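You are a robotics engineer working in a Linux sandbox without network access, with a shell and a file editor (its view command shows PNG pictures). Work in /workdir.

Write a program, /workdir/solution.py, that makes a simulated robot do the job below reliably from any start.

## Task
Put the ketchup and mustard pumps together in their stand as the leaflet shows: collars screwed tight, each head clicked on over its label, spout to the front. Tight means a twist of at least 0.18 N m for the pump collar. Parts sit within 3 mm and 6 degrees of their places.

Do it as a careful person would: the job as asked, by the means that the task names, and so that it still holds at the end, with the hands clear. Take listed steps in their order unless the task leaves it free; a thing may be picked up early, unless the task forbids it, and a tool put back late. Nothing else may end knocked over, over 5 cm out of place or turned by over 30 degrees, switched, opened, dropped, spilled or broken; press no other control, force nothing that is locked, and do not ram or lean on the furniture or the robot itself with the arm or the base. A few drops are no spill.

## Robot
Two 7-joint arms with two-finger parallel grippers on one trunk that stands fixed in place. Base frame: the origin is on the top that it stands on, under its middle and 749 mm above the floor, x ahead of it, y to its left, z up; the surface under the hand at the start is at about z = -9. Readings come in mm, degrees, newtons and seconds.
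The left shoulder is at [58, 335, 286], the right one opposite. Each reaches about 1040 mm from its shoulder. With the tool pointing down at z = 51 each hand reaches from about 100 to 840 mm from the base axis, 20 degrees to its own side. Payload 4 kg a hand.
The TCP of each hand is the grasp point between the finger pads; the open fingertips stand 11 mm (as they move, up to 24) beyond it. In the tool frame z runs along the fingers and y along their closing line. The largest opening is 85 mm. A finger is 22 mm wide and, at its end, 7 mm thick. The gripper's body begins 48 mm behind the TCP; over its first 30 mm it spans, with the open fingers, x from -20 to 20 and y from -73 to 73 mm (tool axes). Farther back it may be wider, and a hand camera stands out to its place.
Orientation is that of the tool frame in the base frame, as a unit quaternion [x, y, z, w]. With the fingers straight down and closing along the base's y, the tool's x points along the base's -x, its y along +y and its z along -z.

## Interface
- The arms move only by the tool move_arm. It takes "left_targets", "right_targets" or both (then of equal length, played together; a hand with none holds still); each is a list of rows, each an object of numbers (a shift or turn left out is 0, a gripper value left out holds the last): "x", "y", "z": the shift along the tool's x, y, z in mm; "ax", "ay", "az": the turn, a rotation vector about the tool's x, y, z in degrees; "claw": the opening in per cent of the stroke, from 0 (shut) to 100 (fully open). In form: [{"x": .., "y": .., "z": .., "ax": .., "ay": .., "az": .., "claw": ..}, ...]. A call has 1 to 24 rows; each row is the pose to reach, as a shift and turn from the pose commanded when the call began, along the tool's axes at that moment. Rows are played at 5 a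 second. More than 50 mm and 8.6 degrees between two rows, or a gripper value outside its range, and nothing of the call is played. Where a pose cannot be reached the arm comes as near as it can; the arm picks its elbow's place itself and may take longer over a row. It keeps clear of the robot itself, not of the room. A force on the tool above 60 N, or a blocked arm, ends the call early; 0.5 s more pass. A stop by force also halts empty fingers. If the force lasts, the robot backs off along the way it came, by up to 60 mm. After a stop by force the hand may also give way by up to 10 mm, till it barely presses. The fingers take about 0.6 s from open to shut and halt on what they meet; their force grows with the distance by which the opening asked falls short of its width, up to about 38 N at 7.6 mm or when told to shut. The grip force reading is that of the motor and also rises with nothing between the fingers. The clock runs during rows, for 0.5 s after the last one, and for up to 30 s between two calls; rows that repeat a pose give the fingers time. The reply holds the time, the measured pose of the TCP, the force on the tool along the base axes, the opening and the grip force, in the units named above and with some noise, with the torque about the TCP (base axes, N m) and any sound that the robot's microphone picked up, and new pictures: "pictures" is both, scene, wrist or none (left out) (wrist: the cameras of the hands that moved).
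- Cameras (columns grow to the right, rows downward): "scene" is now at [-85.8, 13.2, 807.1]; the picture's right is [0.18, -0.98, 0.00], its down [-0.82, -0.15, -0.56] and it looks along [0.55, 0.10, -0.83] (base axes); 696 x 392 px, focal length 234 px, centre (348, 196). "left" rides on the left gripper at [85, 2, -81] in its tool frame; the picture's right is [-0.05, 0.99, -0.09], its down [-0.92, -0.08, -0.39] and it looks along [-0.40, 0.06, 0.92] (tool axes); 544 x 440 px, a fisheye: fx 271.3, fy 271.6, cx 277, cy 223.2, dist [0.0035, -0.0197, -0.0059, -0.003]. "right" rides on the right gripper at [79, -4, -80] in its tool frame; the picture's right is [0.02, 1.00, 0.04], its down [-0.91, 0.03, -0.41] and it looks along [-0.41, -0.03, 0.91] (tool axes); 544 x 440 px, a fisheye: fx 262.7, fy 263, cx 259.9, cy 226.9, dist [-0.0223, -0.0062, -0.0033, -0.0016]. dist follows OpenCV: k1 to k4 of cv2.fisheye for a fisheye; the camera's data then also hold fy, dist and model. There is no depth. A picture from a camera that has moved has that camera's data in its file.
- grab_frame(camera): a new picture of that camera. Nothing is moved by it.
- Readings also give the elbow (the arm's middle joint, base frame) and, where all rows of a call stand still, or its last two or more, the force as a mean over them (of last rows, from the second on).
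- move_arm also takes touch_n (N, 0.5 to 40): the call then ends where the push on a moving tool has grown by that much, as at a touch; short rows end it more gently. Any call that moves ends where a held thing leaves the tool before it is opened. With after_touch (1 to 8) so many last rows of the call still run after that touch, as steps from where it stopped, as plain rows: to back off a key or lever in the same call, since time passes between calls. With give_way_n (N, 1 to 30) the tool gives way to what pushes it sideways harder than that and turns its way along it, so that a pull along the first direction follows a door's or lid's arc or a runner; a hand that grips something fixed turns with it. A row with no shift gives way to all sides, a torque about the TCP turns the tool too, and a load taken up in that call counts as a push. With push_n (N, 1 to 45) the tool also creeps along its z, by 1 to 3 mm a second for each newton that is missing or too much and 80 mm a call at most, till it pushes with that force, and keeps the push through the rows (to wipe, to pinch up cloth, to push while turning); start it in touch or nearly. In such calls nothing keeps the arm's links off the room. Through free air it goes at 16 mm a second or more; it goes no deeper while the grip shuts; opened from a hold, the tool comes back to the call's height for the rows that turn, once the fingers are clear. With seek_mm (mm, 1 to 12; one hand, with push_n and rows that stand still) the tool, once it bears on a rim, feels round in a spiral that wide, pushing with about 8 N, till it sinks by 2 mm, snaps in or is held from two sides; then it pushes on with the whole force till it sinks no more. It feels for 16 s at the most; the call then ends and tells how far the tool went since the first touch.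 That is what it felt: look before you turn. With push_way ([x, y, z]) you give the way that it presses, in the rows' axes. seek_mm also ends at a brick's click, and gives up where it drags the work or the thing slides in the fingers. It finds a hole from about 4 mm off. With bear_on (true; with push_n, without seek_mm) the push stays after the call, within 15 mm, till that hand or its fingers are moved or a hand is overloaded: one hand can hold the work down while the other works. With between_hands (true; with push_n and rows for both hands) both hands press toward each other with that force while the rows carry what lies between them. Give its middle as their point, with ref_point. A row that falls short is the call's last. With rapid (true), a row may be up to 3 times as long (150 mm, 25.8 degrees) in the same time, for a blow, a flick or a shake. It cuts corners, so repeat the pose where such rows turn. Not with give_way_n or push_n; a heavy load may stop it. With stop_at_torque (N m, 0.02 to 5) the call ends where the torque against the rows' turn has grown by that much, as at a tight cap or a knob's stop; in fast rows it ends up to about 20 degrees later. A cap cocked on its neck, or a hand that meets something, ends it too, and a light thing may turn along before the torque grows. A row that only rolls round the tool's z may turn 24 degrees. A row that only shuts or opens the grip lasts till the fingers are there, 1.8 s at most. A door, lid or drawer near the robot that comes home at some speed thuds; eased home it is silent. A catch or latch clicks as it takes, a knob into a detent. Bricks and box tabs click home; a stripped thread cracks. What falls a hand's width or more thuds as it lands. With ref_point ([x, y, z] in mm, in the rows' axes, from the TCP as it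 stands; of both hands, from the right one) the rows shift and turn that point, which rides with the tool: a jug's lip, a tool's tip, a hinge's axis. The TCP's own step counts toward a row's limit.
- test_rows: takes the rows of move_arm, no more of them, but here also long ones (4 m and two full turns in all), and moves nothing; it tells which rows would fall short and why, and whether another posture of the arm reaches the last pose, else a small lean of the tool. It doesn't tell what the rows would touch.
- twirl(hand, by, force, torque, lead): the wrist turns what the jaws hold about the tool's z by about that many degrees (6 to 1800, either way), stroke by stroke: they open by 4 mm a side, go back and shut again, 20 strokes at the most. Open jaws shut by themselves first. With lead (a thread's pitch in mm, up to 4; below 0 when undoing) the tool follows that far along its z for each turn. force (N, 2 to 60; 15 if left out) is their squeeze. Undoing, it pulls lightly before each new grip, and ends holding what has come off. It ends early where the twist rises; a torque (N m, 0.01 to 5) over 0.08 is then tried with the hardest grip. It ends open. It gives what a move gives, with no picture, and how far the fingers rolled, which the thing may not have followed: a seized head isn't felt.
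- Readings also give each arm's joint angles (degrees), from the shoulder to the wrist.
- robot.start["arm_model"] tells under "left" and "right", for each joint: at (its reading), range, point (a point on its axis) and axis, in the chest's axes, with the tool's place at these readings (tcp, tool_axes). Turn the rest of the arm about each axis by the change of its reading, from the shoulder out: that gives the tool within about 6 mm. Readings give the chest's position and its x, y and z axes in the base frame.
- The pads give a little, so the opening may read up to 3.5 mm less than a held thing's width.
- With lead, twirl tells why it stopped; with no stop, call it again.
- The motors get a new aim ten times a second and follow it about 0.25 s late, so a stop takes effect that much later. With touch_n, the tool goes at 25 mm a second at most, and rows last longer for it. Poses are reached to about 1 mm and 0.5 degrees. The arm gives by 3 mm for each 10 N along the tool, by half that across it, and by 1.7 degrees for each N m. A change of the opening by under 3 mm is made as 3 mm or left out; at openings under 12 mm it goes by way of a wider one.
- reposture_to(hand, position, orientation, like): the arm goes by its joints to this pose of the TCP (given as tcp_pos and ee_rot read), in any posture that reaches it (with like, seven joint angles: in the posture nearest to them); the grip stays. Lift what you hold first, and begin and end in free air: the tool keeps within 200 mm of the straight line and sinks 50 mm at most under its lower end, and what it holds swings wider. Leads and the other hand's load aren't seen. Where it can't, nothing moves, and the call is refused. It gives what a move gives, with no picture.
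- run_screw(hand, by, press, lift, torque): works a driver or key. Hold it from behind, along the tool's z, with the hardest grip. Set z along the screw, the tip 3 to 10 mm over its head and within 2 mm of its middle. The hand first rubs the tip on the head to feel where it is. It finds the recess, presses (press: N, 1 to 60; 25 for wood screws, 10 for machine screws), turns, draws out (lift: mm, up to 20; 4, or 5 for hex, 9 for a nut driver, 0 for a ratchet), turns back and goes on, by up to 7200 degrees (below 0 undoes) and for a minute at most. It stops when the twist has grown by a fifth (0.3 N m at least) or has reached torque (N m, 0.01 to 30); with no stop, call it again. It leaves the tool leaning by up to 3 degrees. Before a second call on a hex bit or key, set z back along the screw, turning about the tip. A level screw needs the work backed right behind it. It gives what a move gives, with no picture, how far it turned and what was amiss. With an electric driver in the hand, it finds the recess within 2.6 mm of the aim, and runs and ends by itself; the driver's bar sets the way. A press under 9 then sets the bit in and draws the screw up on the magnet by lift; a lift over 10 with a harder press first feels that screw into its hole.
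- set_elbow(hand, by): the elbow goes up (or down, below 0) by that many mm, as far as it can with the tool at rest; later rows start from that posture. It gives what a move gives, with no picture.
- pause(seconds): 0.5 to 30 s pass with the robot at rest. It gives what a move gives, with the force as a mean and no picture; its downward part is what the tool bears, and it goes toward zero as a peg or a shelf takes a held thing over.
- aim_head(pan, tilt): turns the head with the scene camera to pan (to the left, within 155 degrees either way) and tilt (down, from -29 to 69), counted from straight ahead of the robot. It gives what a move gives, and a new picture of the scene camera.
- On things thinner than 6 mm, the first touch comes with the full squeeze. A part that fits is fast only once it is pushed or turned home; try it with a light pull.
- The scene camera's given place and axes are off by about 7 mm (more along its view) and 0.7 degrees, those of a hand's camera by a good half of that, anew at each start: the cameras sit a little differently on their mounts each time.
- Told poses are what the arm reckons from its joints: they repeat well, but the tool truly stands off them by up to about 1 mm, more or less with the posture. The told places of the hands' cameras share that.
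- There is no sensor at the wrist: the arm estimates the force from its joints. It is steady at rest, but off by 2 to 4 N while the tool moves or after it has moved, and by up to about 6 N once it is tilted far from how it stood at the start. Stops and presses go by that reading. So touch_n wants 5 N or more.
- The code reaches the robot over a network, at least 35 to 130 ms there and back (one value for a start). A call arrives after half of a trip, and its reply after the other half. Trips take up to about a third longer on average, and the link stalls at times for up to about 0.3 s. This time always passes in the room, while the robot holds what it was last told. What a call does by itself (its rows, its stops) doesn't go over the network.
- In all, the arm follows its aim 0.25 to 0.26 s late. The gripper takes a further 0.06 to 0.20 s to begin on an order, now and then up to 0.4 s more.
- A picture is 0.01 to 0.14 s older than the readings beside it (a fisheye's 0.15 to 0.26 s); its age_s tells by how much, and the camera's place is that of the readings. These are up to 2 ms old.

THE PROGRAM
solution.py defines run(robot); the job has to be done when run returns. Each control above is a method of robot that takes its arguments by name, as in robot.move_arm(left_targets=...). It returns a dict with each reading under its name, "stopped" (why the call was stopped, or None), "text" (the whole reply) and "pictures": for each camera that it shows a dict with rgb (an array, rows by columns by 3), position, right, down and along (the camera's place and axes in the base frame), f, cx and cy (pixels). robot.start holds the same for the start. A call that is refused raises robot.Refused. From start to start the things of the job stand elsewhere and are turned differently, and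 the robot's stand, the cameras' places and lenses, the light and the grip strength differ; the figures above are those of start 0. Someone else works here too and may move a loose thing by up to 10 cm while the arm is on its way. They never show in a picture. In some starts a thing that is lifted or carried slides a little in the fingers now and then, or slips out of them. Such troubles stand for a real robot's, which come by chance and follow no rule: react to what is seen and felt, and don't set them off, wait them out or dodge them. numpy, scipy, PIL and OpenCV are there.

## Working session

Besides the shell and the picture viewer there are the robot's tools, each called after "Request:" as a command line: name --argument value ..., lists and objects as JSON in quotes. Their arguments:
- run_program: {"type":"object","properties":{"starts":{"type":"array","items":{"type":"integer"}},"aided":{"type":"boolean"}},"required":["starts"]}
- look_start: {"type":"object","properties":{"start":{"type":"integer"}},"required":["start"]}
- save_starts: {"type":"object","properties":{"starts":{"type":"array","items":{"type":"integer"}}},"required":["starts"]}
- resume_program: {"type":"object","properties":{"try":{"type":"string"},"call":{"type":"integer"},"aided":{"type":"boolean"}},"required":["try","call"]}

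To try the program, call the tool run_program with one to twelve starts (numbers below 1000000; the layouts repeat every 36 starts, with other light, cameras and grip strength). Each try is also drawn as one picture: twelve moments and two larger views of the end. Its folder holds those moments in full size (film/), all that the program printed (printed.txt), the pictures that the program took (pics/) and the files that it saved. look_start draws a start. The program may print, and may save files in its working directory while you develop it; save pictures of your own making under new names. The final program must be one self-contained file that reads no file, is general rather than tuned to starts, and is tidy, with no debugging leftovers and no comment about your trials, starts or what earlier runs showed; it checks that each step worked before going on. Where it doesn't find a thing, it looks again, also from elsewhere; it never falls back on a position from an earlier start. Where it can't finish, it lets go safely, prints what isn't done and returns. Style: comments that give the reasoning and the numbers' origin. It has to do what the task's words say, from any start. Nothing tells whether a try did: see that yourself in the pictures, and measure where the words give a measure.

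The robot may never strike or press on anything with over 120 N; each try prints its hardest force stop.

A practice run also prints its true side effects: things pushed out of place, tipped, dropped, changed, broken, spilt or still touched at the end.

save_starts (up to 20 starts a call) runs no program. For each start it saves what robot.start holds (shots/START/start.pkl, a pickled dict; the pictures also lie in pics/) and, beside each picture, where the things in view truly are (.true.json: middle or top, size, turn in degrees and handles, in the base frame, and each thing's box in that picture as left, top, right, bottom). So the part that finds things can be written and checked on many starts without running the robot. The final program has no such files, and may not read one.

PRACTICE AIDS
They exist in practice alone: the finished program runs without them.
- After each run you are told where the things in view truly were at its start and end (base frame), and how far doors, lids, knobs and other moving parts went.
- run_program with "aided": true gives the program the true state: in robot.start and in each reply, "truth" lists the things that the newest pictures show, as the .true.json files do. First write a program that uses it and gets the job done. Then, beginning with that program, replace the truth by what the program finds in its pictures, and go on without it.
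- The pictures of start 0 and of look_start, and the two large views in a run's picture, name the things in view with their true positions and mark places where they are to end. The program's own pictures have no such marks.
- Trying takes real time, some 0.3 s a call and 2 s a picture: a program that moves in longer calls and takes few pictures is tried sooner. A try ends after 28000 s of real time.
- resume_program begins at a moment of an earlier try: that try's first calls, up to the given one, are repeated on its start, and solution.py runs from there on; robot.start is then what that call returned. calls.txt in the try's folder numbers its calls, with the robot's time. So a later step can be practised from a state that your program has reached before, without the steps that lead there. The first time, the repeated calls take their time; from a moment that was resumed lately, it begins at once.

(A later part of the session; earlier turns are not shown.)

```bash
cd /workdir && cat src/50_arm.py src/60_plan.py
```

```text
# ---------------------------------------------------------------- arms

SPAN = (256, 729)   # shoulder to wrist: the elbow's stops allow 243 to 735
JOINT_LIMITS = np.array([170, 120, 170, 145, 165, 112, 165])    # the told ranges, less a reserve


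class Arm:
    """One arm with its hand and camera: its latest readings and its ways of moving."""

    def __init__(self, robot, side):
        self.robot, self.side = robot, side
        self.sign = 1 if side == "left" else -1
        model = robot.start["arm_model"][side]
        joints = np.array(model["point"])
        self.shoulder = joints[1] + robot.start["chest position"]
        self.upper, self.fore = norm(joints[3] - joints[1]), norm(joints[5] - joints[3])
        self.hand = norm(model["tcp"] - joints[5])
        self.camera_error, self.white = Pose(), None
        self.heard = ""     # the sounds during this arm's moves, until someone clears them
        self._read(robot.start)

    def _read(self, reply):
        side = self.side
        self.tool = Pose(reply[side + "_tcp_pos"], Rotation.from_quat(reply[side + "_ee_rot"]).as_matrix())
        self.opening = reply[side + "_width"]
        self.joints = np.array(reply[side + "_joint angles"])
        self.heard += str(reply.get("heard") or "")
        return reply

    # Reckoning

    def wrist(self, pose):
        """The wrist's middle, seen from the shoulder."""
        return pose.pos - self.hand * pose.rot[:, 2] - self.shoulder

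    def posture(self, pose):
        """The joint angles for a pose within the span, with the elbow straight above the line to the wrist."""
        wrist, a, b = self.wrist(pose), self.upper, self.fore
        span = np.clip(norm(wrist), a - b + 1, a + b - 1)
        elbow = 180 - np.degrees(np.arccos((a * a + b * b - span * span) / (2 * a * b)))
        lift = np.degrees(np.arccos(unit(wrist)[2]) - np.arccos((a * a + span * span - b * b) / (2 * a * span)))
        rest = (about_z(heading(wrist)) @ about_y(lift + elbow)).T @ pose.rot
        twist, roll = heading(rest[:, 2]), heading([rest[2, 0], -rest[2, 1]])
        bend = np.degrees(np.arccos(np.clip(rest[2, 2], -1, 1)))
        return np.array([-self.sign * heading(wrist), lift, 0, elbow, self.sign * twist, bend, self.sign * roll])

    def links(self, pose):
        """Points along the middle of the arm, from behind the hand to near the shoulder."""
        wrist = self.wrist(pose)
        elbow = about_z(heading(wrist)) @ about_y(self.posture(pose)[1]) @ UP * self.upper
        return self.shoulder + spread_along([wrist + 130 * pose.rot[:, 2], wrist, elbow, elbow / 3], 30)[0]

    def reaches(self, path):
        """Whether all poses of a path are in reach, with no joint at its stop or flipping over between two."""
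        if not all(SPAN[0] <= norm(self.wrist(pose)) <= SPAN[1] for pose in path):
            return False
        postures = np.array([self.posture(pose) for pose in path])
        return (abs(postures) < JOINT_LIMITS).all() and (abs(np.diff(postures, axis=0)) < 60).all()

    def eased(self, pose):
        """The pose, tipped about the TCP just enough (30 degrees at most) to bring it into reach. For free air."""
        for _ in range(30):
            wrist = self.wrist(pose)
            excess = norm(wrist) - np.clip(norm(wrist), *SPAN) or max(self.posture(pose)[5] + 1 - JOINT_LIMITS[5], 0)
            if not excess:
                break
            pose = Pose(pose.pos, turn(np.sign(excess) * unit(np.cross(wrist, UP))) @ pose.rot)
        return pose

    def polar(self, azimuth, radius, z, rot):
        """A pose counted round the shoulder; rot is for an azimuth of 0."""
        return Pose(self.shoulder * [1, 1, 0], about_z(azimuth)) @ Pose([radius, 0, z], rot)

    def arc(self, start, end):
        """A path that swings round the shoulder, so that it neither folds the arm up nor winds the wrist past its stop."""
        ends = []
        for pose in (start, end):
            out = (pose.pos - self.shoulder)[:2]
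            ends.append([heading(out), norm(out), pose.pos[2], wrap(pose.yaw - heading(out)),
                         *turn_vector(hand_down(pose.yaw).T @ pose.rot)])
        count = 2 + int(max(norm(end.pos - start.pos) / 35, abs(ends[1][3] - ends[0][3]) / 15))
        return [self.eased(self.polar(azimuth, radius, z, hand_down(roll) @ turn(tip)))
                for azimuth, radius, z, roll, *tip in np.linspace(*ends, count)]

    # Moving

    def _rows(self, poses, opening=None):
        """The rows count from the measured pose, not the commanded one, which takes out any sag."""
        rows = []
        for pose in poses:
            step = self.tool.inverse() @ pose
            row = dict(zip(("x", "y", "z", "ax", "ay", "az"), np.r_[step.pos, turn_vector(step.rot)].round(3).tolist()))
            rows.append(row if opening is None else {**row, "claw": float(np.clip(100 * opening / STROKE, 0, 100))})
        return {self.side + "_targets": rows}

    def play(self, poses, opening=None, **options):
        return self._read(self.robot.move_arm(**self._rows(poses, opening), **options))

    def follow(self, path, step=42, opening=None):
        """Go along a path through free air, at most step mm a row, starting and stopping softly."""
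        path = [self.tool, *path]
        run = np.cumsum([0] + [max(norm(b.pos - a.pos) / step, a.angle_to(b) / 7.8, 1e-6) for a, b in zip(path, path[1:])])
        calls = int(np.ceil(run[-1] / 22))
        count = int(np.ceil(run[-1] / calls)) + 2
        speed = np.minimum(np.minimum(np.arange(1, count + 1), np.arange(count, 0, -1)), 3)
        for call in range(calls):
            marks = np.interp((call + np.cumsum(speed) / speed.sum()) * run[-1] / calls, run, np.arange(len(path))) - 1e-9
            poses = [path[int(mark)].toward(path[int(mark) + 1], mark % 1) for mark in marks]
            if "fall short" in self.robot.test_rows(**self._rows(poses))["text"]:
                raise Trouble(f"the {self.side} arm can't go that way")
            reply = self.play(poses, opening)
            if reply["stopped"] or norm(self.tool.pos - poses[-1].pos) > 15:
                raise Trouble(f"the {self.side} arm did not get through: {reply['stopped'] or 'it fell short'}")

    def plumb(self, goal, step=30):
        """Go up or down to a pose, on the upright line through it."""
        heights = np.linspace(self.tool.pos[2], goal.pos[2], 2 + int(abs(goal.pos[2] - self.tool.pos[2]) / 20))
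        self.follow([self.eased(goal.at_height(z)) for z in heights], step)

    def feel(self, goal, step, force=8):
        """Go straight to a pose, step mm a row, unless something is touched first. Tells whether it was."""
        start = self.tool
        count = int(max(norm(goal.pos - start.pos) / step, start.angle_to(goal) / 4)) + 1
        for shares in np.array_split(np.arange(1, count + 1) / count, (count + 23) // 24):
            if self.play([start.toward(goal, share) for share in shares], touch_n=force)["stopped"]:
                return True
        return False

    def twirl(self, **options):
        return self._read(self.robot.twirl(hand=self.side, **options))

    def set_opening(self, opening):
        self.play([self.tool] * 2, opening)

    @property
    def twisted(self):
        """Rows near the arm's own foot turn its first and third joint against each other, and the elbow sinks aside."""
        return abs(self.joints[2]) > 45

    def unwind(self):
        """Back to the elbow-up posture. For free air."""
        if self.twisted:
            self._read(self.robot.reposture_to(
                hand=self.side, position=self.tool.pos.tolist(), like=self.posture(self.tool).tolist(),
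                orientation=Rotation.from_matrix(self.tool.rot).as_quat().tolist()))

    def look(self):
        """A picture at rest: the row that stands still outlasts the picture's age."""
        picture = self.play([self.tool], pictures="wrist")["pictures"][self.side]
        return self.corrected(View(self.side, picture, self.tool, self.opening))

    def corrected(self, view):
        view.camera, view.white = view.told @ self.camera_error, self.white
        return view
# ---------------------------------------------------------------- planning grips and ways

class Step:
    """One step of the leaflet. Heights are those over the table, measured on a built pump.

    home: where the part's foot ends; entry: where its foot can first meet what is built already;
    ledge: what the fingertips have to stay above; width, depth: how thick the part is where it is
    gripped, and how far below its top the fingertips go.
    """

    def __init__(self, kinds, base, home, slack, entry, ledge, width, depth):
        self.kinds, self.base, self.home, self.slack = kinds, base, home, slack
        self.entry, self.ledge, self.width, self.depth = entry, ledge, width, depth


STEPS = [Step([JAR], STAND, 6, 9, 59, 59, 57, 28),
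         Step([LID], JAR, 98, 3, 104, 107, 36, 13.5),
         Step([BARREL], LID, 15, 4, 123.5, 123.5, 33, 13),
         Step([SPRING], BARREL, 20, 4, 135, 135, 18, 14),
         Step([PLUNGER], BARREL, 79, 6, 135, 135, 12, 30),
         Step([COLLAR], PLUNGER, 119, 3, 175, 107, 45, 17),
         Step(HEADS, PLUNGER, 160, 10, 175, 139, 35, 18)]
STEP_OF = {kind: step for step in STEPS for kind in step.kinds}

# The robot's own parts that stand on the table, with some room round them.
MAST = Thing(Kind("mast", [tube(124, -20, 900)]), Pose(), 1)
ARM_FOOT = Kind("arm's foot", [tube(104, -20, 345)])
RESTING_ARM = Kind("resting arm", [Prism(Outline(460, 116, 55, at=(175, 0)), 280, 900),
                                   Prism(Outline(220, 180, 80, at=(430, 0)), 300, 900)])
REST_AZIMUTH = 42


class Grip:
    """A way to hold a part: the tool's pose in the part's frame, the width between the pads, and the opening to come with."""

    def __init__(self, part, tips, width, gap):
        """tips: the tool's axes and the place midway between the fingertips, in the part's frame."""
        self.width, self.opening = width, width + 2 * gap
        # At a fallen part, the fingertips have to stay off what it lies on.
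        corners = (part.pose @ tips).outer([(x, side * (self.opening / 2 + 7), 0) for x in (-11, 11) for side in (-1, 1)])
        lift = max(part.skin[:, 2].min() + 1.5 - corners[:, 2].min(), 0) if part.fallen else 0
        self.tool = tips.shifted(lift * UP @ part.pose.rot) @ Pose(-finger_reach(width) * UP)


def grip_at_top(part, spot, width, yaw, lean, gap):
    # A leaning pad reaches deepest with a corner, 11 mm off its middle. Its middle line crosses the part's
    # axis a little behind the tip, so that it still bears on a good length.
    depth, angle = part.scale * STEP_OF[part.kind].depth + 6 * part.fallen, np.radians(abs(lean))
    behind = min(depth / 2, 8)
    crossing = part.scale * np.array([*spot, part.kind.height]) - (depth - behind * np.cos(angle) - 11 * np.sin(angle)) * UP
    return Grip(part, Pose(crossing, hand_down(yaw, lean)) @ Pose(behind * UP), width, gap)


LEANS = sorted(range(-56, 57, 8), key=abs)


def grips(part, lean):
    """The ways to hold a part for building it in, at a given lean to its axis, each with a cost for being awkward.

    A fallen part needs no others: a hand that leans by 45 degrees to take it leans as much when the part is upright.
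    """
    width = part.scale * STEP_OF[part.kind].width
    if part.kind is JAR:    # across its width, else by a wall
        holds = [((x, 0), width, yaw, abs(x) / 20) for x in (0, -22, 22) for yaw in (0, 180)]
        holds += [((0, y), 3, yaw, 4) for y in (-27, 27) for yaw in (0, 180)]
        holds += [((x, 0), 3, yaw, 5) for x in (-57.5, 57.5) for yaw in (90, 270)]
    elif part.kind in HEADS:    # the spout has to pass between the fingers, best toward the camera
        holds = [((0, 0), width, yaw + off, abs(off) / 30 + yaw / 360) for yaw in (0, 180) for off in range(-39, 40, 13)]
    else:
        holds = [((0, 0), width, yaw, 0) for yaw in range(0, 360, 15)]
    return [(cost + (gap < 7) + abs(lean) / 16, grip_at_top(part, spot, width, yaw, lean, gap))
            for spot, width, yaw, cost in holds for gap in (7, 4.5)]


def shifting_grips(part):
    """More ways to hold a part, good enough to move and turn it: a head by its spout, a fallen rod by its middle."""
    if part.kind in HEADS:
        spot, width = np.array([40, 0, 19]), 10
        rots = [about_x(roll) @ hand_down(yaw, lean) for roll in range(0, 360, 12) for yaw in (0, 180) for lean in (0, -20, 20)]
    elif part.fallen and not part.kind.symmetry:
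        spot = part.kind.height / 2 * UP
        width = max(2 * prism.outline.radius for prism in part.kind.prisms if prism.bottom < spot[2] < prism.top)
        rots = [hand_down(yaw, lean + more) for yaw, lean in ((0, 90), (180, -90)) for more in (0, -20, 20)]
    else:
        return []
    return [(gap < 7, Grip(part, Pose(part.scale * spot, rot) @ Pose(7 * UP), part.scale * width, gap))
            for rot in rots for gap in (7, 3)]


@functools.lru_cache(None)
def hand_cloud(opening):
    """The hand's surface, thinned to one point in each 5 mm cell; the outermost, which lie lowest, are kept."""
    points = np.vstack(hand_pieces(opening))
    points = points[np.argsort(-abs(points[:, :2]).sum(1) - points[:, 2])]
    return points[np.unique(np.rint(points / 5), axis=0, return_index=True)[1]]


def clearance(points, obstacles, enough):
    """The least distance between points and obstacles, as far as it is under enough."""
    low, high = points.min(0), points.max(0)
    for thing in obstacles:
        middle, extent = thing.middle, thing.extent + max(enough, 0)
        if norm(np.clip(middle, low, high) - middle) < extent:
            near = points[((points - middle) ** 2).sum(1) < extent ** 2]
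            enough = thing.distance(near).min(initial=enough)
    return enough


def squeeze_cost(room):
    """Nothing for 9 mm of room or more; under 1.5 mm, which is how well things are measured, it won't do."""
    return max(9 - room, 0) ** 2 / 7 if room > 1.5 else np.inf


class Planner:
    """Chooses grips and ways for one arm."""

    def __init__(self, scene, arm, other):
        self.scene, self.arm = scene, arm
        foot = Pose(other.shoulder, about_z(other.sign * REST_AZIMUTH)).at_height(0)
        self.robot_parts = [MAST, Thing(ARM_FOOT, foot, 1), Thing(RESTING_ARM, foot, 1)]
        self.own_foot = Thing(ARM_FOOT, Pose(arm.shoulder).at_height(0), 1)

    def room(self, pose, opening, held=None, but=(), enough=9):
        """How far the hand, what it holds (given in the tool's frame) and the arm's links stay off everything."""
        obstacles, cloud = self.scene.things(*but) + self.robot_parts, hand_cloud(round(opening))
        over_table = pose.outer(cloud[cloud[:, 2] < -15])[:, 2].min() - self.scene.floor - TRAY_FLOOR   # all but the pads
        if held:
            cloud = np.vstack([cloud, held.skin])
        # The links are 46 mm in radius, and the elbow may stray from where it is reckoned.
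        return min(over_table, clearance(pose.outer(cloud), obstacles + [self.own_foot], enough),
                   clearance(self.arm.links(pose), obstacles, enough + 56) - 56)

    def strain(self, pose):
        """A cost for working at a pose: a wrist rolled far, or a wrist or elbow so straight that small moves spin it."""
        if not self.arm.reaches([pose, pose.shifted(20 * UP)]):
            return np.inf
        twist, bend, roll = abs(self.arm.posture(pose)[4:])
        stretch = norm(self.arm.wrist(pose))
        return roll / 150 + (max(roll, twist, 125) - 125) / 8 + max(20 - bend, 0) / 5 + max(stretch - 715, 0) / 7

    def way(self, start, end, opening, held=None, margin=25):
        """Up, across and down: three paths, the middle one above any loose part and clear of all by the margin."""
        hang = 25 if not held else max(25, end.pos[2] - end.outer(held.skin)[:, 2].min())
        heights = np.arange(max(start.pos[2], end.pos[2], self.scene.floor + 145 + hang), 480, 30)
        for straighten, z in itertools.product((False, True), heights):
            corners = [start.at_height(z), end.at_height(z)]
            if straighten:  # a hand that leans far may not get round with its wrist
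                corners[1:1] = [Pose(corner.pos, hand_down(corner.yaw)) for corner in corners]
            across = [pose for a, b in zip(corners, corners[1:]) for pose in self.arm.arc(a, b)]
            down = self.arm.arc(corners[-1], end)
            if self.arm.reaches(across + down) and all(self.room(pose, opening, held, enough=margin + 1) > margin
                                                       for pose in across):
                return self.arm.arc(start, corners[0]), across, down
        return None

    def seat(self, kind, bay):
        """Where a part belongs, if all were true to the drawing."""
        stand = self.scene.stand
        return Pose(stand.outer(lifted(self.scene.bays[bay].at, STEP_OF[kind].home)), stand.pose.rot)

    def heights(self, part, tool, grip):
        """How far above its seat a held part enters, and how far above it the fingers have to let go."""
        step = STEP_OF[part.kind]
        lowest = tool.outer(hand_cloud(round(grip.width)))[:, 2].min()
        return part.scale * (step.entry - step.home), max(part.scale * (step.ledge - step.home) + 2 - lowest, 0)

    def settings(self, part, grip, bay):
        """The ways to set a gripped part in, the best first: cost, its turn in the seat, and the tool's pose over it."""
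        entry, let_go = self.heights(part, grip.tool, grip)
        found = []
        for yaw in range(0, 360, part.kind.symmetry or 30):
            tool = self.seat(part.kind, bay) @ Pose(rot=about_z(yaw)) @ grip.tool
            cost = max(self.strain(tool.shifted(rise * UP)) for rise in (let_go, entry))
            if cost < np.inf:
                cost += squeeze_cost(self.room(tool.shifted((let_go + 7) * UP), grip.opening))
                found.append((cost, yaw, tool.shifted((entry + OVERLOOK) * UP)))
        return sorted((setting for setting in found if setting[0] < np.inf), key=lambda setting: setting[0])

    def pickups(self, part, choices, failed, limit, but=()):
        """Those of some grips, with their costs, that can be taken where the part is. failed: tool poses to shun."""
        for cost, grip in choices:
            tool = part.pose @ grip.tool
            lean, slope = 180 - tool.tilt, np.degrees(np.arcsin(abs(tool.rot[2, 1]) - 1e-9))
            if lean < 60:
                cost += lean / 16 + slope / 3 + self.strain(tool) + 6 * sum(
                    arm is self.arm and norm(tool.pos - pose.pos) < 25 and tool.angle_to(pose) < 25 for arm, pose in failed)
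                if cost < limit() and part.distance(tool.outer(hand_cloud(round(grip.opening)))).min() > 1:
                    cost += squeeze_cost(self.room(tool, grip.opening, but=(part, *but)))
                    if cost < limit():
                        yield cost, grip

    def best_plan(self, part, bay, failed, limit):
        """The cheapest plan to bring a part to a bay, if one costs less than limit."""
        best = None
        for lean in LEANS:
            choices = grips(part, lean) if abs(lean) / 8 < limit and not (part.fallen and part.kind in HEADS) else []
            choices.sort(key=lambda choice: choice[0] + self.strain(part.pose @ choice[1].tool))
            for cost, grip in self.pickups(part, choices, failed, lambda: limit):
                held, raised = part.at(grip.tool.inverse()), (part.pose @ grip.tool).shifted(FIRST_LIFT * UP)
                for more, _, over in self.settings(part, grip, bay)[:3]:
                    if cost + more < limit and self.way(raised, over, grip.width, held):
                        limit = cost + more
                        best = Plan(limit, self, part, grip, bay)
        return best

    def put_downs(self, held, grip):
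        """Where a held part can be put down: as it would lie there and the tool's pose; the nearer upright, the sooner."""
        places = self.scene.free_places()
        for rest in RESTS[held.kind]:
            found = []
            for place, yaw in itertools.product(places, range(0, 360, 30)):
                part = self.scene.resting(held.kind, rest, Pose(place, about_z(yaw)))
                part.pose = part.pose.shifted((place - part.skin.mean(0)) * (1, 1, 0))
                tool = part.pose @ held.pose.inverse()
                if tool.tilt > 120 and (cost := self.strain(tool)) < np.inf:
                    room = self.room(tool, grip.opening, held, enough=20)
                    found.append((cost + squeeze_cost(room) + (20 - room) / 10, part, tool))
            yield from (entry[1:] for entry in sorted(found, key=lambda entry: entry[0])[:30] if entry[0] < np.inf)


Plan = collections.namedtuple("Plan", "cost planner part grip bay")
FIRST_LIFT = 32     # mm; out of the deepest socket
OVERLOOK = 60   # mm over a goal from which the camera sees it past the fingers and what they hold
```

```bash
cd /workdir && cat src/70_job.py; cat dev/log.py; cat tools/build.sh
```

```text
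# ---------------------------------------------------------------- the job

SAFE_HEIGHT = 315   # TCP height at which an empty hand clears all on the table; the leaflet is tallest, 270

# Where each hand looks from: azimuth (outward) and distance of the wrist from the shoulder, roll, lean. Every
# spot in reach is in several views, and the mixed rolls and leans lay open how the camera sits on the hand.
SURVEY = [(28, 470, 70, 8), (38, 540, 15, 0), (20, 600, 0, -5), (-2, 610, -10, -15), (-20, 610, 25, -12),
          (-38, 610, 0, -10), (-42, 470, -70, 8), (-52, 340, -90, 0), (-42, 290, -15, 0), (-12, 300, 0, 0),
          (5, 440, -85, 0), (-12, 560, 0, 15), (-18, 420, 85, 0)]

# Where to try next, along and across the hand, when a part meets a rim. The camera judges "along" less well.
PROBES = [(0, 0), (0, 0), (1.6, 0), (-1.6, 0), (0, 1.6), (0, -1.6), (3.2, 0), (-3.2, 0)]


class Job:
    def __init__(self, robot):
        self.robot, self.scene = robot, Scene()
        left, right = self.arms = Arm(robot, "left"), Arm(robot, "right")
        self.planners = {left: Planner(self.scene, left, right), right: Planner(self.scene, right, left)}
        self.arm = left         # the arm at work; the other one rests
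        self.held = None        # the part in its hand, in the tool's frame
        self.failed = []        # grips that went wrong
        self.fast = []          # collars that are screwed tight and heads that are clicked on

    @property
    def planner(self):
        return self.planners[self.arm]

    @property
    def in_hand(self):
        return [self.held.at(self.arm.tool @ self.held.pose)] if self.held else []

    # Getting about

    def rest(self, arm):
        goal = arm.polar(arm.sign * REST_AZIMUTH, 420, 330, hand_down(0))
        if norm(arm.tool.pos - goal.pos) > 20 or arm.tool.angle_to(goal) > 20:
            self.rise(arm)
            arm.follow(arm.arc(arm.tool, goal))

    @staticmethod
    def rise(arm):
        if arm.tool.pos[2] < SAFE_HEIGHT - 5:
            arm.plumb(arm.tool.at_height(SAFE_HEIGHT), 40)
        arm.unwind()

    def work_with(self, arm):
        if arm is not self.arm:
            self.rest(self.arm)
            self.arm = arm
        elif arm.twisted:
            self.rise(arm)

    def travel(self, goals, opening=None):
        """Takes the hand to the first of some poses to which there is a way, and tells which that was.

        An empty hand gets its opening on the way. A way that was just wide enough when it was planned may be
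        a little narrower once things are measured from near.
        """
        for margin, goal in itertools.product((25, 10), goals):
            if legs := self.planner.way(self.arm.tool, goal, opening or self.arm.opening, self.held, margin):
                break
        else:
            raise Trouble(f"there is no clear way for the {self.arm.side} arm")
        for number, leg in enumerate(legs):
            if number == 1 or norm(leg[-1].pos - leg[0].pos) > 3:
                self.arm.follow(leg, 32 if self.held else 42, opening if number == 1 else None)
        return goal

    # Looking

    def survey(self, shift):
        views = []
        for arm in self.arms:
            self.work_with(arm)
            self.rise(arm)
            for azimuth, radius, roll, lean in SURVEY:
                wrist = arm.polar(arm.sign * (azimuth + shift), radius, 0, hand_down(arm.sign * roll, lean))
                arm.follow(arm.arc(arm.tool, (wrist @ Pose(arm.hand * UP)).at_height(SAFE_HEIGHT)), opening=STROKE)
                views.append(arm.look())
        return views

    def get_to_know_the_table(self):
        scene, views = self.scene, []
        for shift in (0, 8):
            views += self.survey(shift)
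            matches = matched_rays(views)
            errors = calibrate(views, *matches)
            for arm in self.arms:
                own = [view for view in views if view.side == arm.side]
                arm.camera_error, arm.white = errors[arm.side], white_of(own)
                for view in own:
                    arm.corrected(view)
            if scene.stand or scene.find_stand(views):
                scene.find_leaflet(crossings(views, *matches))
                scene.find_parts(views)
                if not any(map(scene.missing, PARTS)):
                    break
        if not scene.stand:
            raise Trouble("the stand with its labels is nowhere to be seen")
        scene.find_sockets(views)

    def look_round(self, spot):
        """Four views round a spot, to find out where the things near it are now."""
        arm = min(self.arms, key=lambda arm: norm((spot - arm.shoulder)[:2]) - 150 * (arm is self.arm))
        self.work_with(arm)
        self.rise(arm)
        out, views = (spot - arm.shoulder)[:2], []
        radius, azimuth = np.clip(norm(out), 400, 620), arm.sign * np.clip(arm.sign * heading(out), -42, 35)
        for farther, aside in ((-100, -90), (-100, 90), (50, 110), (50, -110)):
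            pose = arm.polar(azimuth + np.degrees(aside / radius), radius + farther, SAFE_HEIGHT, hand_down(0))
            arm.follow(arm.arc(arm.tool, pose), opening=STROKE)
            views.append(arm.look())
        self.scene.take_stock(views)

    def measure(self, things, views, shift, angle):
        if not self.scene.track(things, views, shift, angle, self.in_hand):
            raise Trouble(f"the {things[0].kind.name} is not where it should be")

    def check_neighbours(self, part, views):
        """Someone may have moved what stood round the part, maybe into the hand's way."""
        for other in self.scene.loose:
            if other is not part and norm(other.middle - part.middle) < 190:
                support = self.scene.support(other, views)
                note("neighbour", other.kind.name, round(support, 2)) if support < .6 else None  # DEBUG
                if support < GONE:
                    raise Trouble(f"a {other.kind.name} beside the {part.kind.name} has moved")

    def check_hold(self, view, grip):
        """Sees how the part lies in the fingers. A slide is believed only if it fits clearly better than none."""
        if abs(self.arm.opening - grip.width) > 4.5:
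            raise Trouble(f"the {self.held.kind.name} has slipped")
        part, pads = self.held.at(view.tool @ self.held.pose), view.tool @ Pose(15 * UP)
        turning = part.kind.symmetry > 0
        fast = fit(part, [view], [], (0.6, 1, 0.6), (0.3, 0.6, 0.7 * turning), frame=pads)
        slid = fit(part, [view], [], (3, 1, 5), (0.7, 6, 3 * turning), frame=pads)
        part, support = slid if slid[1] > fast[1] + CLEARLY_BETTER else fast
        compare(f"held {fast[1]:.2f}/{slid[1]:.2f} foot moved {view.tool.inner(part.pose.pos) - self.held.pose.pos}", part)  # DEBUG
        self.held = part.at(view.tool.inverse() @ part.pose)

    def measure_pump(self, bay, views):
        """Measures the stand with all in it, then one pump, which has a millimetre or two of play in its bay."""
        self.measure([self.scene.stand, *self.scene.built], views, (1.2, 1.2, 0), (0, 0, 0.7))
        if pump := self.scene.pumps[bay]:
            self.scene.track(pump, views, (0.6, 0.6, 0), (0, 0, 0.8), self.in_hand, free=False)

    def measure_seat(self, kind, bay, view):
        """Where a part belongs, going by what it sits on. Measured with the camera that also measures the
        held part, so that the errors of that camera and its arm drop out."""
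        self.measure_pump(bay, [view])
        seat = self.planner.seat(kind, bay)
        if kind is JAR:
            return seat
        base = next(part for part in self.scene.pumps[bay] if part.kind is STEP_OF[kind].base)
        self.scene.track([base], [view], (0.5, 0.5, 0), (0, 0, 0), self.in_hand, free=False)
        rot = about_z(wrap(base.pose.yaw - seat.yaw, 180) * (kind is LID)) @ seat.rot
        return Pose(base.outer(base.kind.height * UP), rot).at_height(seat.pos[2])

    # Handling one part

    def take(self, part, grip):
        arm, depth, views = self.arm, STEP_OF[part.kind].depth, []

        def over(rise):
            return (part.pose @ grip.tool).shifted(rise * UP)

        self.travel([over(max(depth + 100, self.scene.floor + 175 - over(0).pos[2]))], grip.opening)
        for rise in (depth + 16, depth + 6):
            views.append(arm.look())
            self.measure([part], views[-1:], (2, 2, 0), (0, 0, 2))
            self.measure([part], views, (1, 1, 0.5), (0, 0.7 * (part.kind in HEADS), 1))
            self.check_neighbours(part, views[-1:])
            arm.plumb(over(rise))
        self.failed.append((arm, over(0)))
        if arm.feel(over(0), 4) and arm.feel(over(0), 1.5) and arm.tool.pos[2] > over(2.5).pos[2]:
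            raise Trouble(f"the fingers met something on their way to the {part.kind.name}")
        # The fingers centre the part between them; along and across the pads it stays where it stood.
        stray = arm.tool.inner(over(0).pos) * (1, 0, 1)
        arm.set_opening(0)
        if not max(grip.width - 4.5, 0.5) < arm.opening < grip.width + 4.5:
            arm.set_opening(grip.opening)
            raise Trouble(f"the fingers missed the {part.kind.name}")
        self.failed.pop()
        self.scene.loose.remove(part)
        self.held = part.at(grip.tool.inverse().shifted(stray))
        arm.plumb(arm.tool.shifted(32 * UP), 12)    # gently out of a socket or off a peg

    def set_in(self, part, grip, bay):
        """Lowers the held part into its seat, and tries beside it if it meets a rim. Gives the seat."""
        arm, kind = self.arm, part.kind
        yaws = {over: yaw for _, yaw, over in self.planner.settings(part, grip, bay)}
        turned = Pose(rot=about_z(yaws[self.travel(yaws)]))

        def aim(probe):
            view = arm.look()
            self.check_hold(view, grip)
            return (self.measure_seat(kind, bay, view) @ turned).shifted(about_z(arm.tool.yaw) @ (*probe, 0))

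        def over(rise):
            return seat.shifted(rise * UP) @ self.held.pose.inverse()

        seat = aim((0, 0))
        for probe in PROBES:
            entry, let_go = self.planner.heights(part, self.held.pose.inverse(), grip)
            arm.plumb(over(entry + 12))
            seat = aim(probe)
            entry, let_go = self.planner.heights(part, self.held.pose.inverse(), grip)
            arm.plumb(over(entry + 5))
            # Short rows where it may meet something: a stop comes a good row late, at 3 N for each mm.
            slow = STEP_OF[kind].slack + 3
            for rise, step in ((entry - 5, 1.5), (slow, 5), (-5, 1.5)):
                rise = max(rise, let_go) if let_go else rise
                if rise < arm.tool.pos[2] - over(0).pos[2] - 1:
                    # The force reading wanders by some newtons, so a touch counts when it comes twice.
                    if arm.feel(over(rise), step) and arm.feel(over(rise), 1.5):
                        break
            short = arm.tool.pos[2] - over(let_go).pos[2]
            note("set in", kind.name, probe, "short %.1f let_go %.1f" % (short, let_go))  # DEBUG
            if short < STEP_OF[kind].slack:
                return seat
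            arm.plumb(arm.tool.at_height(over(entry + 12).pos[2]))
        raise Trouble(f"the {kind.name} stops {short:.0f} mm over its seat")

    def push_till_it_clicks(self, forces):
        """Pushes straight down, harder each time. Tells whether a head has snapped on since the sounds were cleared."""
        arm = self.arm
        for force in forces:
            if "snap" not in arm.heard:
                arm.play([arm.tool] * 8, push_n=force, push_way=(-UP @ arm.tool.rot).tolist())
        return "snap" in arm.heard

    def let_go(self, grip):
        """Opens the hand and lifts it off. Gives two views of what it held."""
        arm, views = self.arm, []
        arm.set_opening(grip.opening)
        self.held, start = None, arm.tool
        for rise in (50, 110):
            arm.plumb(start.shifted(rise * UP))
            views.append(arm.look())
        return views

    def build_in(self, step):
        """Builds in one of the two parts of a step."""
        plan = self.choose(step)
        _, planner, part, grip, bay = plan
        note("PLAN", part.kind.name, planner.arm.side, bay.name, "cost %.1f lean %d width %.0f open %.0f" % (plan.cost, grip.lean, grip.width, grip.opening))  # DEBUG
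        self.work_with(planner.arm)
        self.take(part, grip)
        self.arm.heard = ""
        part.pose = seat = self.set_in(part, grip, bay)
        if part.kind in HEADS and self.push_till_it_clicks((20, 28)):   # from about 33 N the pads slide
            self.fast.append(part)
        views = self.let_go(grip)
        if part.kind is not SPRING:     # which drops out of sight
            self.measure([part], views, (1.2, 1.2, 1.5), (0, 0, 2))
            part.pose = part.pose.at_height(seat.pos[2])
        self.scene.pumps[bay].append(part)
        return part

    def come_over(self, part, grip):
        """Brings a hand that reaches it well upright over a part in the stand. Gives the pose for the grip."""
        tools = {arm: Pose(part.pose.pos, about_z(heading(part.pose.pos - arm.shoulder))) @ grip.tool for arm in self.arms}
        self.work_with(min(self.arms, key=lambda arm: self.planners[arm].strain(tools[arm]) - (arm is self.arm)))
        self.travel([tools[self.arm].shifted(70 * UP)], grip.opening)
        before = part.pose.pos
        self.measure([part], [self.arm.look()], (1, 1, 0), (0, 0, 1))
        return tools[self.arm].shifted(part.pose.pos - before)

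    def screw_tight(self, collar):
        grip = Grip(collar, (0, 0), collar.scale * STEP_OF[COLLAR].width, 0, 0, 5)
        tool, rolled = self.come_over(collar, grip), 0
        self.arm.plumb(tool.shifted(22 * UP))
        self.arm.feel(tool, 4)
        for _ in range(4):
            reply = self.arm.twirl(by=720, force=20, torque=0.3, lead=2)
            rolled += reply["fingers rolled"]
            if reply["stopped"]:
                break
        note("rolled", rolled, reply["stopped"])  # DEBUG
        views = self.let_go(grip)
        collar.pose = collar.pose.shifted(-6 * collar.scale * UP)
        self.measure([collar], views, (1.2, 1.2, 0), (0, 0, 0))
        self.fast.append(collar)

    def press_home(self, head):
        """For a head too stiff to click on in the grip: presses on its top with the nearly shut fingers."""
        grip = Grip(head, (0, 0), 0, 0, 0, 3)
        tool = self.come_over(head, grip)
        self.arm.plumb(tool.shifted(35 * UP))
        self.arm.feel(tool.shifted(15 * UP), 1.5)
        clicked = self.push_till_it_clicks((35, 45))
        self.let_go(grip)
        if not clicked:
            raise Trouble(f"the {head.kind.name} doesn't click on")
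        self.fast.append(head)

    # The whole

    def choose(self, step):
        """The next move of a step. With two bays open, the parts are shared out so that both moves are easy."""
        bays = [bay for bay, parts in self.scene.pumps.items() if len(parts) == STEPS.index(step)]
        parts, plans = [part for part in self.scene.loose if part.kind in step.kinds], {}
        for part, bay in itertools.product(parts, bays):
            if part.kind is bay or part.kind not in HEADS:
                for arm in sorted(self.arms, key=lambda arm: norm(arm.shoulder - part.middle)):
                    limit = plans[part, bay].cost - 0.3 if (part, bay) in plans else 40
                    if plan := self.planners[arm].best_plan(part, bay, self.failed, limit):
                        plans[part, bay] = plan

        def cost_in_all(plan):
            rest = [other.cost for other in plans.values() if other.part is not plan.part and other.bay is not plan.bay]
            return 1.1 * plan.cost + min(rest, default=50) + 0.4 * (plan.planner.arm is not self.arm)

        if not plans:
            raise Trouble(f"no {' or '.join(kind.name for kind in step.kinds)} is in sight and in reach")
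        return min(plans.values(), key=cost_in_all)

    def recover(self, attempt):
        """After a setback: frees the hand and finds out where things are now."""
        spot = self.arm.tool.pos
        if self.held:
            note("HELD TROUBLE", self.arm.opening)  # DEBUG
            self.arm.look()  # DEBUG
            if self.arm.opening > 2:
                raise Trouble("still holding")
            self.held = None
        self.look_round(spot)
        if any(map(self.scene.missing, PARTS)):
            self.scene.take_stock(self.survey(4 * attempt))

    def persist(self, action, *arguments):
        for attempt in range(ATTEMPTS):
            try:
                return action(*arguments)
            except (Trouble, self.robot.Refused) as trouble:
                print(f"Setback: {trouble}")
                note("SETBACK", trouble)  # DEBUG
                if attempt == ATTEMPTS - 1:
                    raise
                self.recover(attempt)

    def do(self):
        for arm in self.arms:
            self.rest(arm)
        self.get_to_know_the_table()
        for step in STEPS:
            for _ in BAYS:
                part = self.persist(self.build_in, step)
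                if part.kind is COLLAR:
                    self.persist(self.screw_tight, part)
                elif part.kind in HEADS and part not in self.fast:
                    self.persist(self.press_home, part)
        self.rest(self.arm)
        print("Done")


ATTEMPTS = 3


def run(robot):
    Job(robot).do()
import pickle,time,traceback
np.set_printoptions(suppress=True,precision=1,linewidth=250)
_F=None; _S=dict(truth=[],n=0,calls=[],job=None,pic=0)
def note(*a):
    if _F: print('   ',' '.join(' '.join(map(str,a)).replace('array','').replace('np.float64','').split()),file=_F,flush=True)
def compare(label,th):
    c=th.outer([37.5*(th.kind in HEADS),0,th.kind.height/2]); key=th.kind.name.split()
    T=[t for t in _S['truth'] or [] if t['name'].endswith(key[-1]) and key[0] in t['name'] and 'centre' in t]; s=''
    if T:
        t=min(T,key=lambda t:norm(c-t['centre'])); s='err %s yaw %.1f tilt %.1f/%s'%(c-t['centre'],wrap(th.pose.yaw-t['yaw']+90,180)*(th.kind.symmetry>0),th.pose.tilt,t['tilt'])
    note(th.kind.name,label,s); _S.setdefault('fits',[]).append((_S['pic'],th.kind.name,label,th.pose.pos,th.pose.rot,th.scale))
class _Spy:
    def __init__(s,r): s._r=r; s.start=r.start; s.Refused=r.Refused
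    def __getattr__(s,name):
        def f(**k):
            r=getattr(s._r,name)(**k); _S['n']+=1
            if name=='test_rows':
                if 'short' in r['text']: note(r['text'])
                return r
            side=k.get('hand') or ('left' if 'left_targets' in k else 'right')
            if r.get('pictures'): _S['truth']=r.get('truth'); _S['pic']=_S['n']
            _S['calls'].append((_S['n'],name,k,{a:({c:{x:y for x,y in p.items() if x!='rgb'} for c,p in b.items()} if a=='pictures' else b) for a,b in r.items()}))
            ex={a:b for a,b in r.items() if b is not None and "joints allow" not in a and not a.startswith(('left_','right_','chest','head pan','text','truth','pictures')) and a!='t'}
            print(_S['n'],r['t'],side[0],name[:4],len(k.get(side+'_targets',[])),{a:b for a,b in k.items() if 'targets' not in a and a not in('hand','position','like','orientation','push_way')} or '',r[side+'_tcp_pos'],'w',r[side+'_width'],'F',r[side+'_ft_force'],str({a:str(b).replace("stopped in ","").replace("the force on the tool","F")[:70] for a,b in ex.items()}) if ex else '',file=_F,flush=True)
            return r
        return f
_run=run; _init=Job.__init__
def _keep(self,robot): _init(self,robot); _S['job']=self
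Job.__init__=_keep
def run(robot):
    global _F
    _F=open('log.txt','w')
    try: _run(_Spy(robot))
    except Exception as e: traceback.print_exc(file=_F); print('EXC',repr(e)[:200])
    finally:
        j=_S.pop('job'); _S['arms']={a.side:(a.camera_error.pos,a.camera_error.rot,a.white) for a in j.arms}; _F.flush()
        pickle.dump(_S,open('log.pkl','wb'))
#!/bin/bash
# build.sh [dev file ...]   (no args or 'final': final build without DEBUG lines)
cd /workdir; python3 - "$@" <<'P'
import glob,sys
t='\n\n'.join(open(f).read().strip('\n')+'\n' for f in sorted(glob.glob('src/*.py')))
open('sol.py','w').write(t+'\ndef note(*a): pass\ndef compare(*a): pass\n')
if sys.argv[1:]==['final']: open('solution.py','w').write(''.join(l for l in t.splitlines(True) if not l.rstrip().endswith('# DEBUG')))
elif sys.argv[1:]: open('solution.py','w').write(t+''.join('\n\n'+open(f).read() for f in sys.argv[1:]))
P
python3 -c "import sol,solution"
```

```bash
cd /workdir && for k in jar lid barrel spring plunger collar head; do echo -n "$k: "; grep -h "set in.* $k" runs/01[2-5]_*/log.txt | sed 's/.*(\(.*\)) short/[\1]/; s/let_go //; s/\[0, 0\] //' | tr '\n' ';' | cut -c1-400; echo; done; grep -h "twir" runs/015_start5/log.txt | cut -c1-330 | head -4; grep -h rolled runs/01[45]*/log.txt | grep -v twir | awk '{print $2}' | tr '\n' ' '; echo; grep -h PLAN runs/014*/log.txt | grep jar | head -20; grep -h SETBACK runs/01[2-5]*/log.txt | sort | uniq -c | head -20
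```

```text
jar: 0.8 0.0;1.0 0.0;1.0 0.0;0.9 0.0;1.2 0.0;1.4 0.0;0.7 0.0;0.9 0.0;0.8 0.0;1.4 0.0;1.2 0.0;1.1 0.0;0.2 0.0;1.1 0.0;0.4 0.0;1.4 0.0;0.9 0.0;1.0 0.0;0.3 0.0;0.1 0.0;0.2 0.0;0.7 0.0;1.5 0.0;1.6 0.0;0.7 0.0;1.0 0.0;0.9 0.0;0.8 0.0;0.4 0.0;

lid: 0.8 0.0;0.6 0.0;0.7 0.0;1.0 0.0;0.6 0.0;-0.3 0.0;0.9 0.0;0.0 0.0;0.8 0.0;1.1 0.0;-0.5 0.0;0.2 0.0;-0.1 0.0;7.0 0.0;0.7 0.0;-0.0 0.0;-0.0 0.0;-0.5 0.0;-0.1 0.0;0.1 0.0;0.5 0.0;0.2 0.0;0.1 0.0;0.6 0.0;0.2 0.0;-1.0 0.0;0.8 0.2;-0.3 0.0;

barrel: 0.3 4.5;0.4 3.4;0.2 4.0;0.6 4.2;-0.0 3.9;0.7 3.9;0.4 3.6;0.3 2.5;0.2 4.5;0.2 4.4;-0.3 3.0;0.7 3.4;0.1 4.1;-4.8 0.0;0.0 4.1;0.5 3.5;-0.6 4.0;0.7 4.0;0.4 3.7;-0.0 4.4;-0.2 4.5;0.1 3.8;0.3 5.2;-5.3 0.0;-0.3 3.4;

spring: 41.6 67.6;41.4 67.7;[1.6, 0] 42.6 67.6;[-1.6, 0] 29.7 67.4;[0, 1.6] 42.8 67.5;[0, -1.6] 42.3 67.7;[3.2, 0] 42.9 67.6;[-3.2, 0] -0.3 67.6;0.2 73.8;-0.1 73.5;-0.2 69.8;0.4 73.0;40.7 72.3;-1.9 72.3;-1.2 72.7;-1.1 69.0;44.4 60.0;44.4 60.1;[1.6, 0] 44.5 60.5;[-1.6, 0] 0.1 60.2;-0.2 69.8;-0.6 73.5;39.6 73.4;40.0 73.3;[1.6, 0] 41.4 73.3;[-1.6, 0] -0.3 73.5;0.1 68.9;-0.6 68.8;0.1 67.5;-0.2 68.0;39.6 71.0;

plunger: 1.4 0.0;0.4 0.0;0.7 0.0;1.0 0.0;0.7 0.0;0.3 0.0;0.8 0.0;0.9 0.0;0.0 0.0;-0.1 0.0;2.0 0.0;0.1 0.0;0.1 0.0;-0.0 0.0;0.8 0.0;0.3 0.0;0.3 0.0;1.0 0.0;0.2 0.0;0.3 0.0;

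collar: 1.8 0.0;1.1 0.0;0.2 0.0;-0.3 0.0;1.3 0.0;0.8 0.0;-0.0 0.0;1.3 0.0;-0.0 0.0;-0.1 0.0;5.1 0.0;-0.4 0.0;-0.9 0.0;1.2 0.0;0.7 0.0;

head: 11.4 0.0;11.4 0.0;[1.6, 0] 11.2 0.0;[-1.6, 0] 11.1 0.0;[0, 1.6] 11.1 0.0;10.7 0.0;10.8 0.0;[1.6, 0] 10.5 0.0;[-1.6, 0] 10.3 0.0;10.9 0.0;10.7 0.0;[1.6, 0] 10.3 0.0;[-1.6, 0] 10.5 0.0;

509 664.2 r twir 0 {'by': 720, 'force': 20, 'torque': 0.3, 'lead': 2} [452.8, -110.9, 145.5] w 66.4 F [-2.2, -0.4, -1.2] {'fingers rolled': 720.0, 'strokes': 5}
510 700.7 r twir 0 {'by': 720, 'force': 20, 'torque': 0.3, 'lead': 2} [453.1, -110.5, 145.8] w 66.4 F [-0.4, 1.0, -3.2] {'stopped': 'the twist at the wrist rose to the torque asked for', 'fingers rolled': 211.0, 'strokes': 4}
565 807.0 l twir 0 {'by': 720, 'force': 20, 'torque': 0.3, 'lead': 2} [380.1, -44.0, 146.8] w 67.2 F [1.5, -1.6, -1.0] {'fingers rolled': 720.0, 'strokes': 5}
566 843.9 l twir 0 {'by': 720, 'force': 20, 'torque': 0.3, 'lead': 2} [379.4, -42.8, 146.0] w 67.2 F [0.2, 0.3, -0.4] {'stopped': 'the twist at the wrist rose to the torque asked for', 'fingers rolled': 214.0, 'strokes': 4}
1032.0 1062.0 931.0 1233.0 944.0 944.0 931.0 934.0 1072.0 1072.0 
    PLAN jar right mustard head cost 0.2 lean 0 width 57 open 71
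    PLAN jar right ketchup head cost 2.3 lean 16 width 57 open 71
    PLAN jar right ketchup head cost 0.2 lean 0 width 57 open 71
    PLAN jar left mustard head cost 0.3 lean 0 width 57 open 71
    PLAN jar left mustard head cost 0.2 lean 0 width 58 open 72
    PLAN jar left ketchup head cost 0.3 lean 0 width 58 open 72
    PLAN jar right mustard head cost 0.3 lean 0 width 54 open 68
    PLAN jar left ketchup head cost 5.4 lean 40 width 54 open 68
    PLAN jar right ketchup head cost 0.4 lean 0 width 54 open 68
    PLAN jar left mustard head cost 0.2 lean 0 width 54 open 68
    PLAN jar right mustard head cost 0.1 lean 0 width 58 open 72
    PLAN jar right ketchup head cost 0.3 lean 0 width 58 open 72
    PLAN jar right ketchup head cost 0.3 lean 0 width 54 open 68
    PLAN jar left mustard head cost 0.3 lean 0 width 54 open 68
    PLAN jar right mustard head cost 0.2 lean 0 width 54 open 68
    PLAN jar right ketchup head cost 0.3 lean 0 width 54 open 68
      3     SETBACK no barrel is in sight and in reach
      1     SETBACK the jar is not where it should be
      1     SETBACK the left arm did not get through: stopped in row 1 (left hand): the held thing left the tool; the commanded pose is now the measured one
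      1     SETBACK the right arm did not get through: stopped in row 1 (right hand): the held thing left the tool; the commanded pose is now the measured one
      1     SETBACK the spring stops 38 mm over its seat
      3     SETBACK the stand is not where it should be
      1     SETBACK there is no clear way for the jar to the stand
      1     SETBACK there is no clear way for the left arm
```

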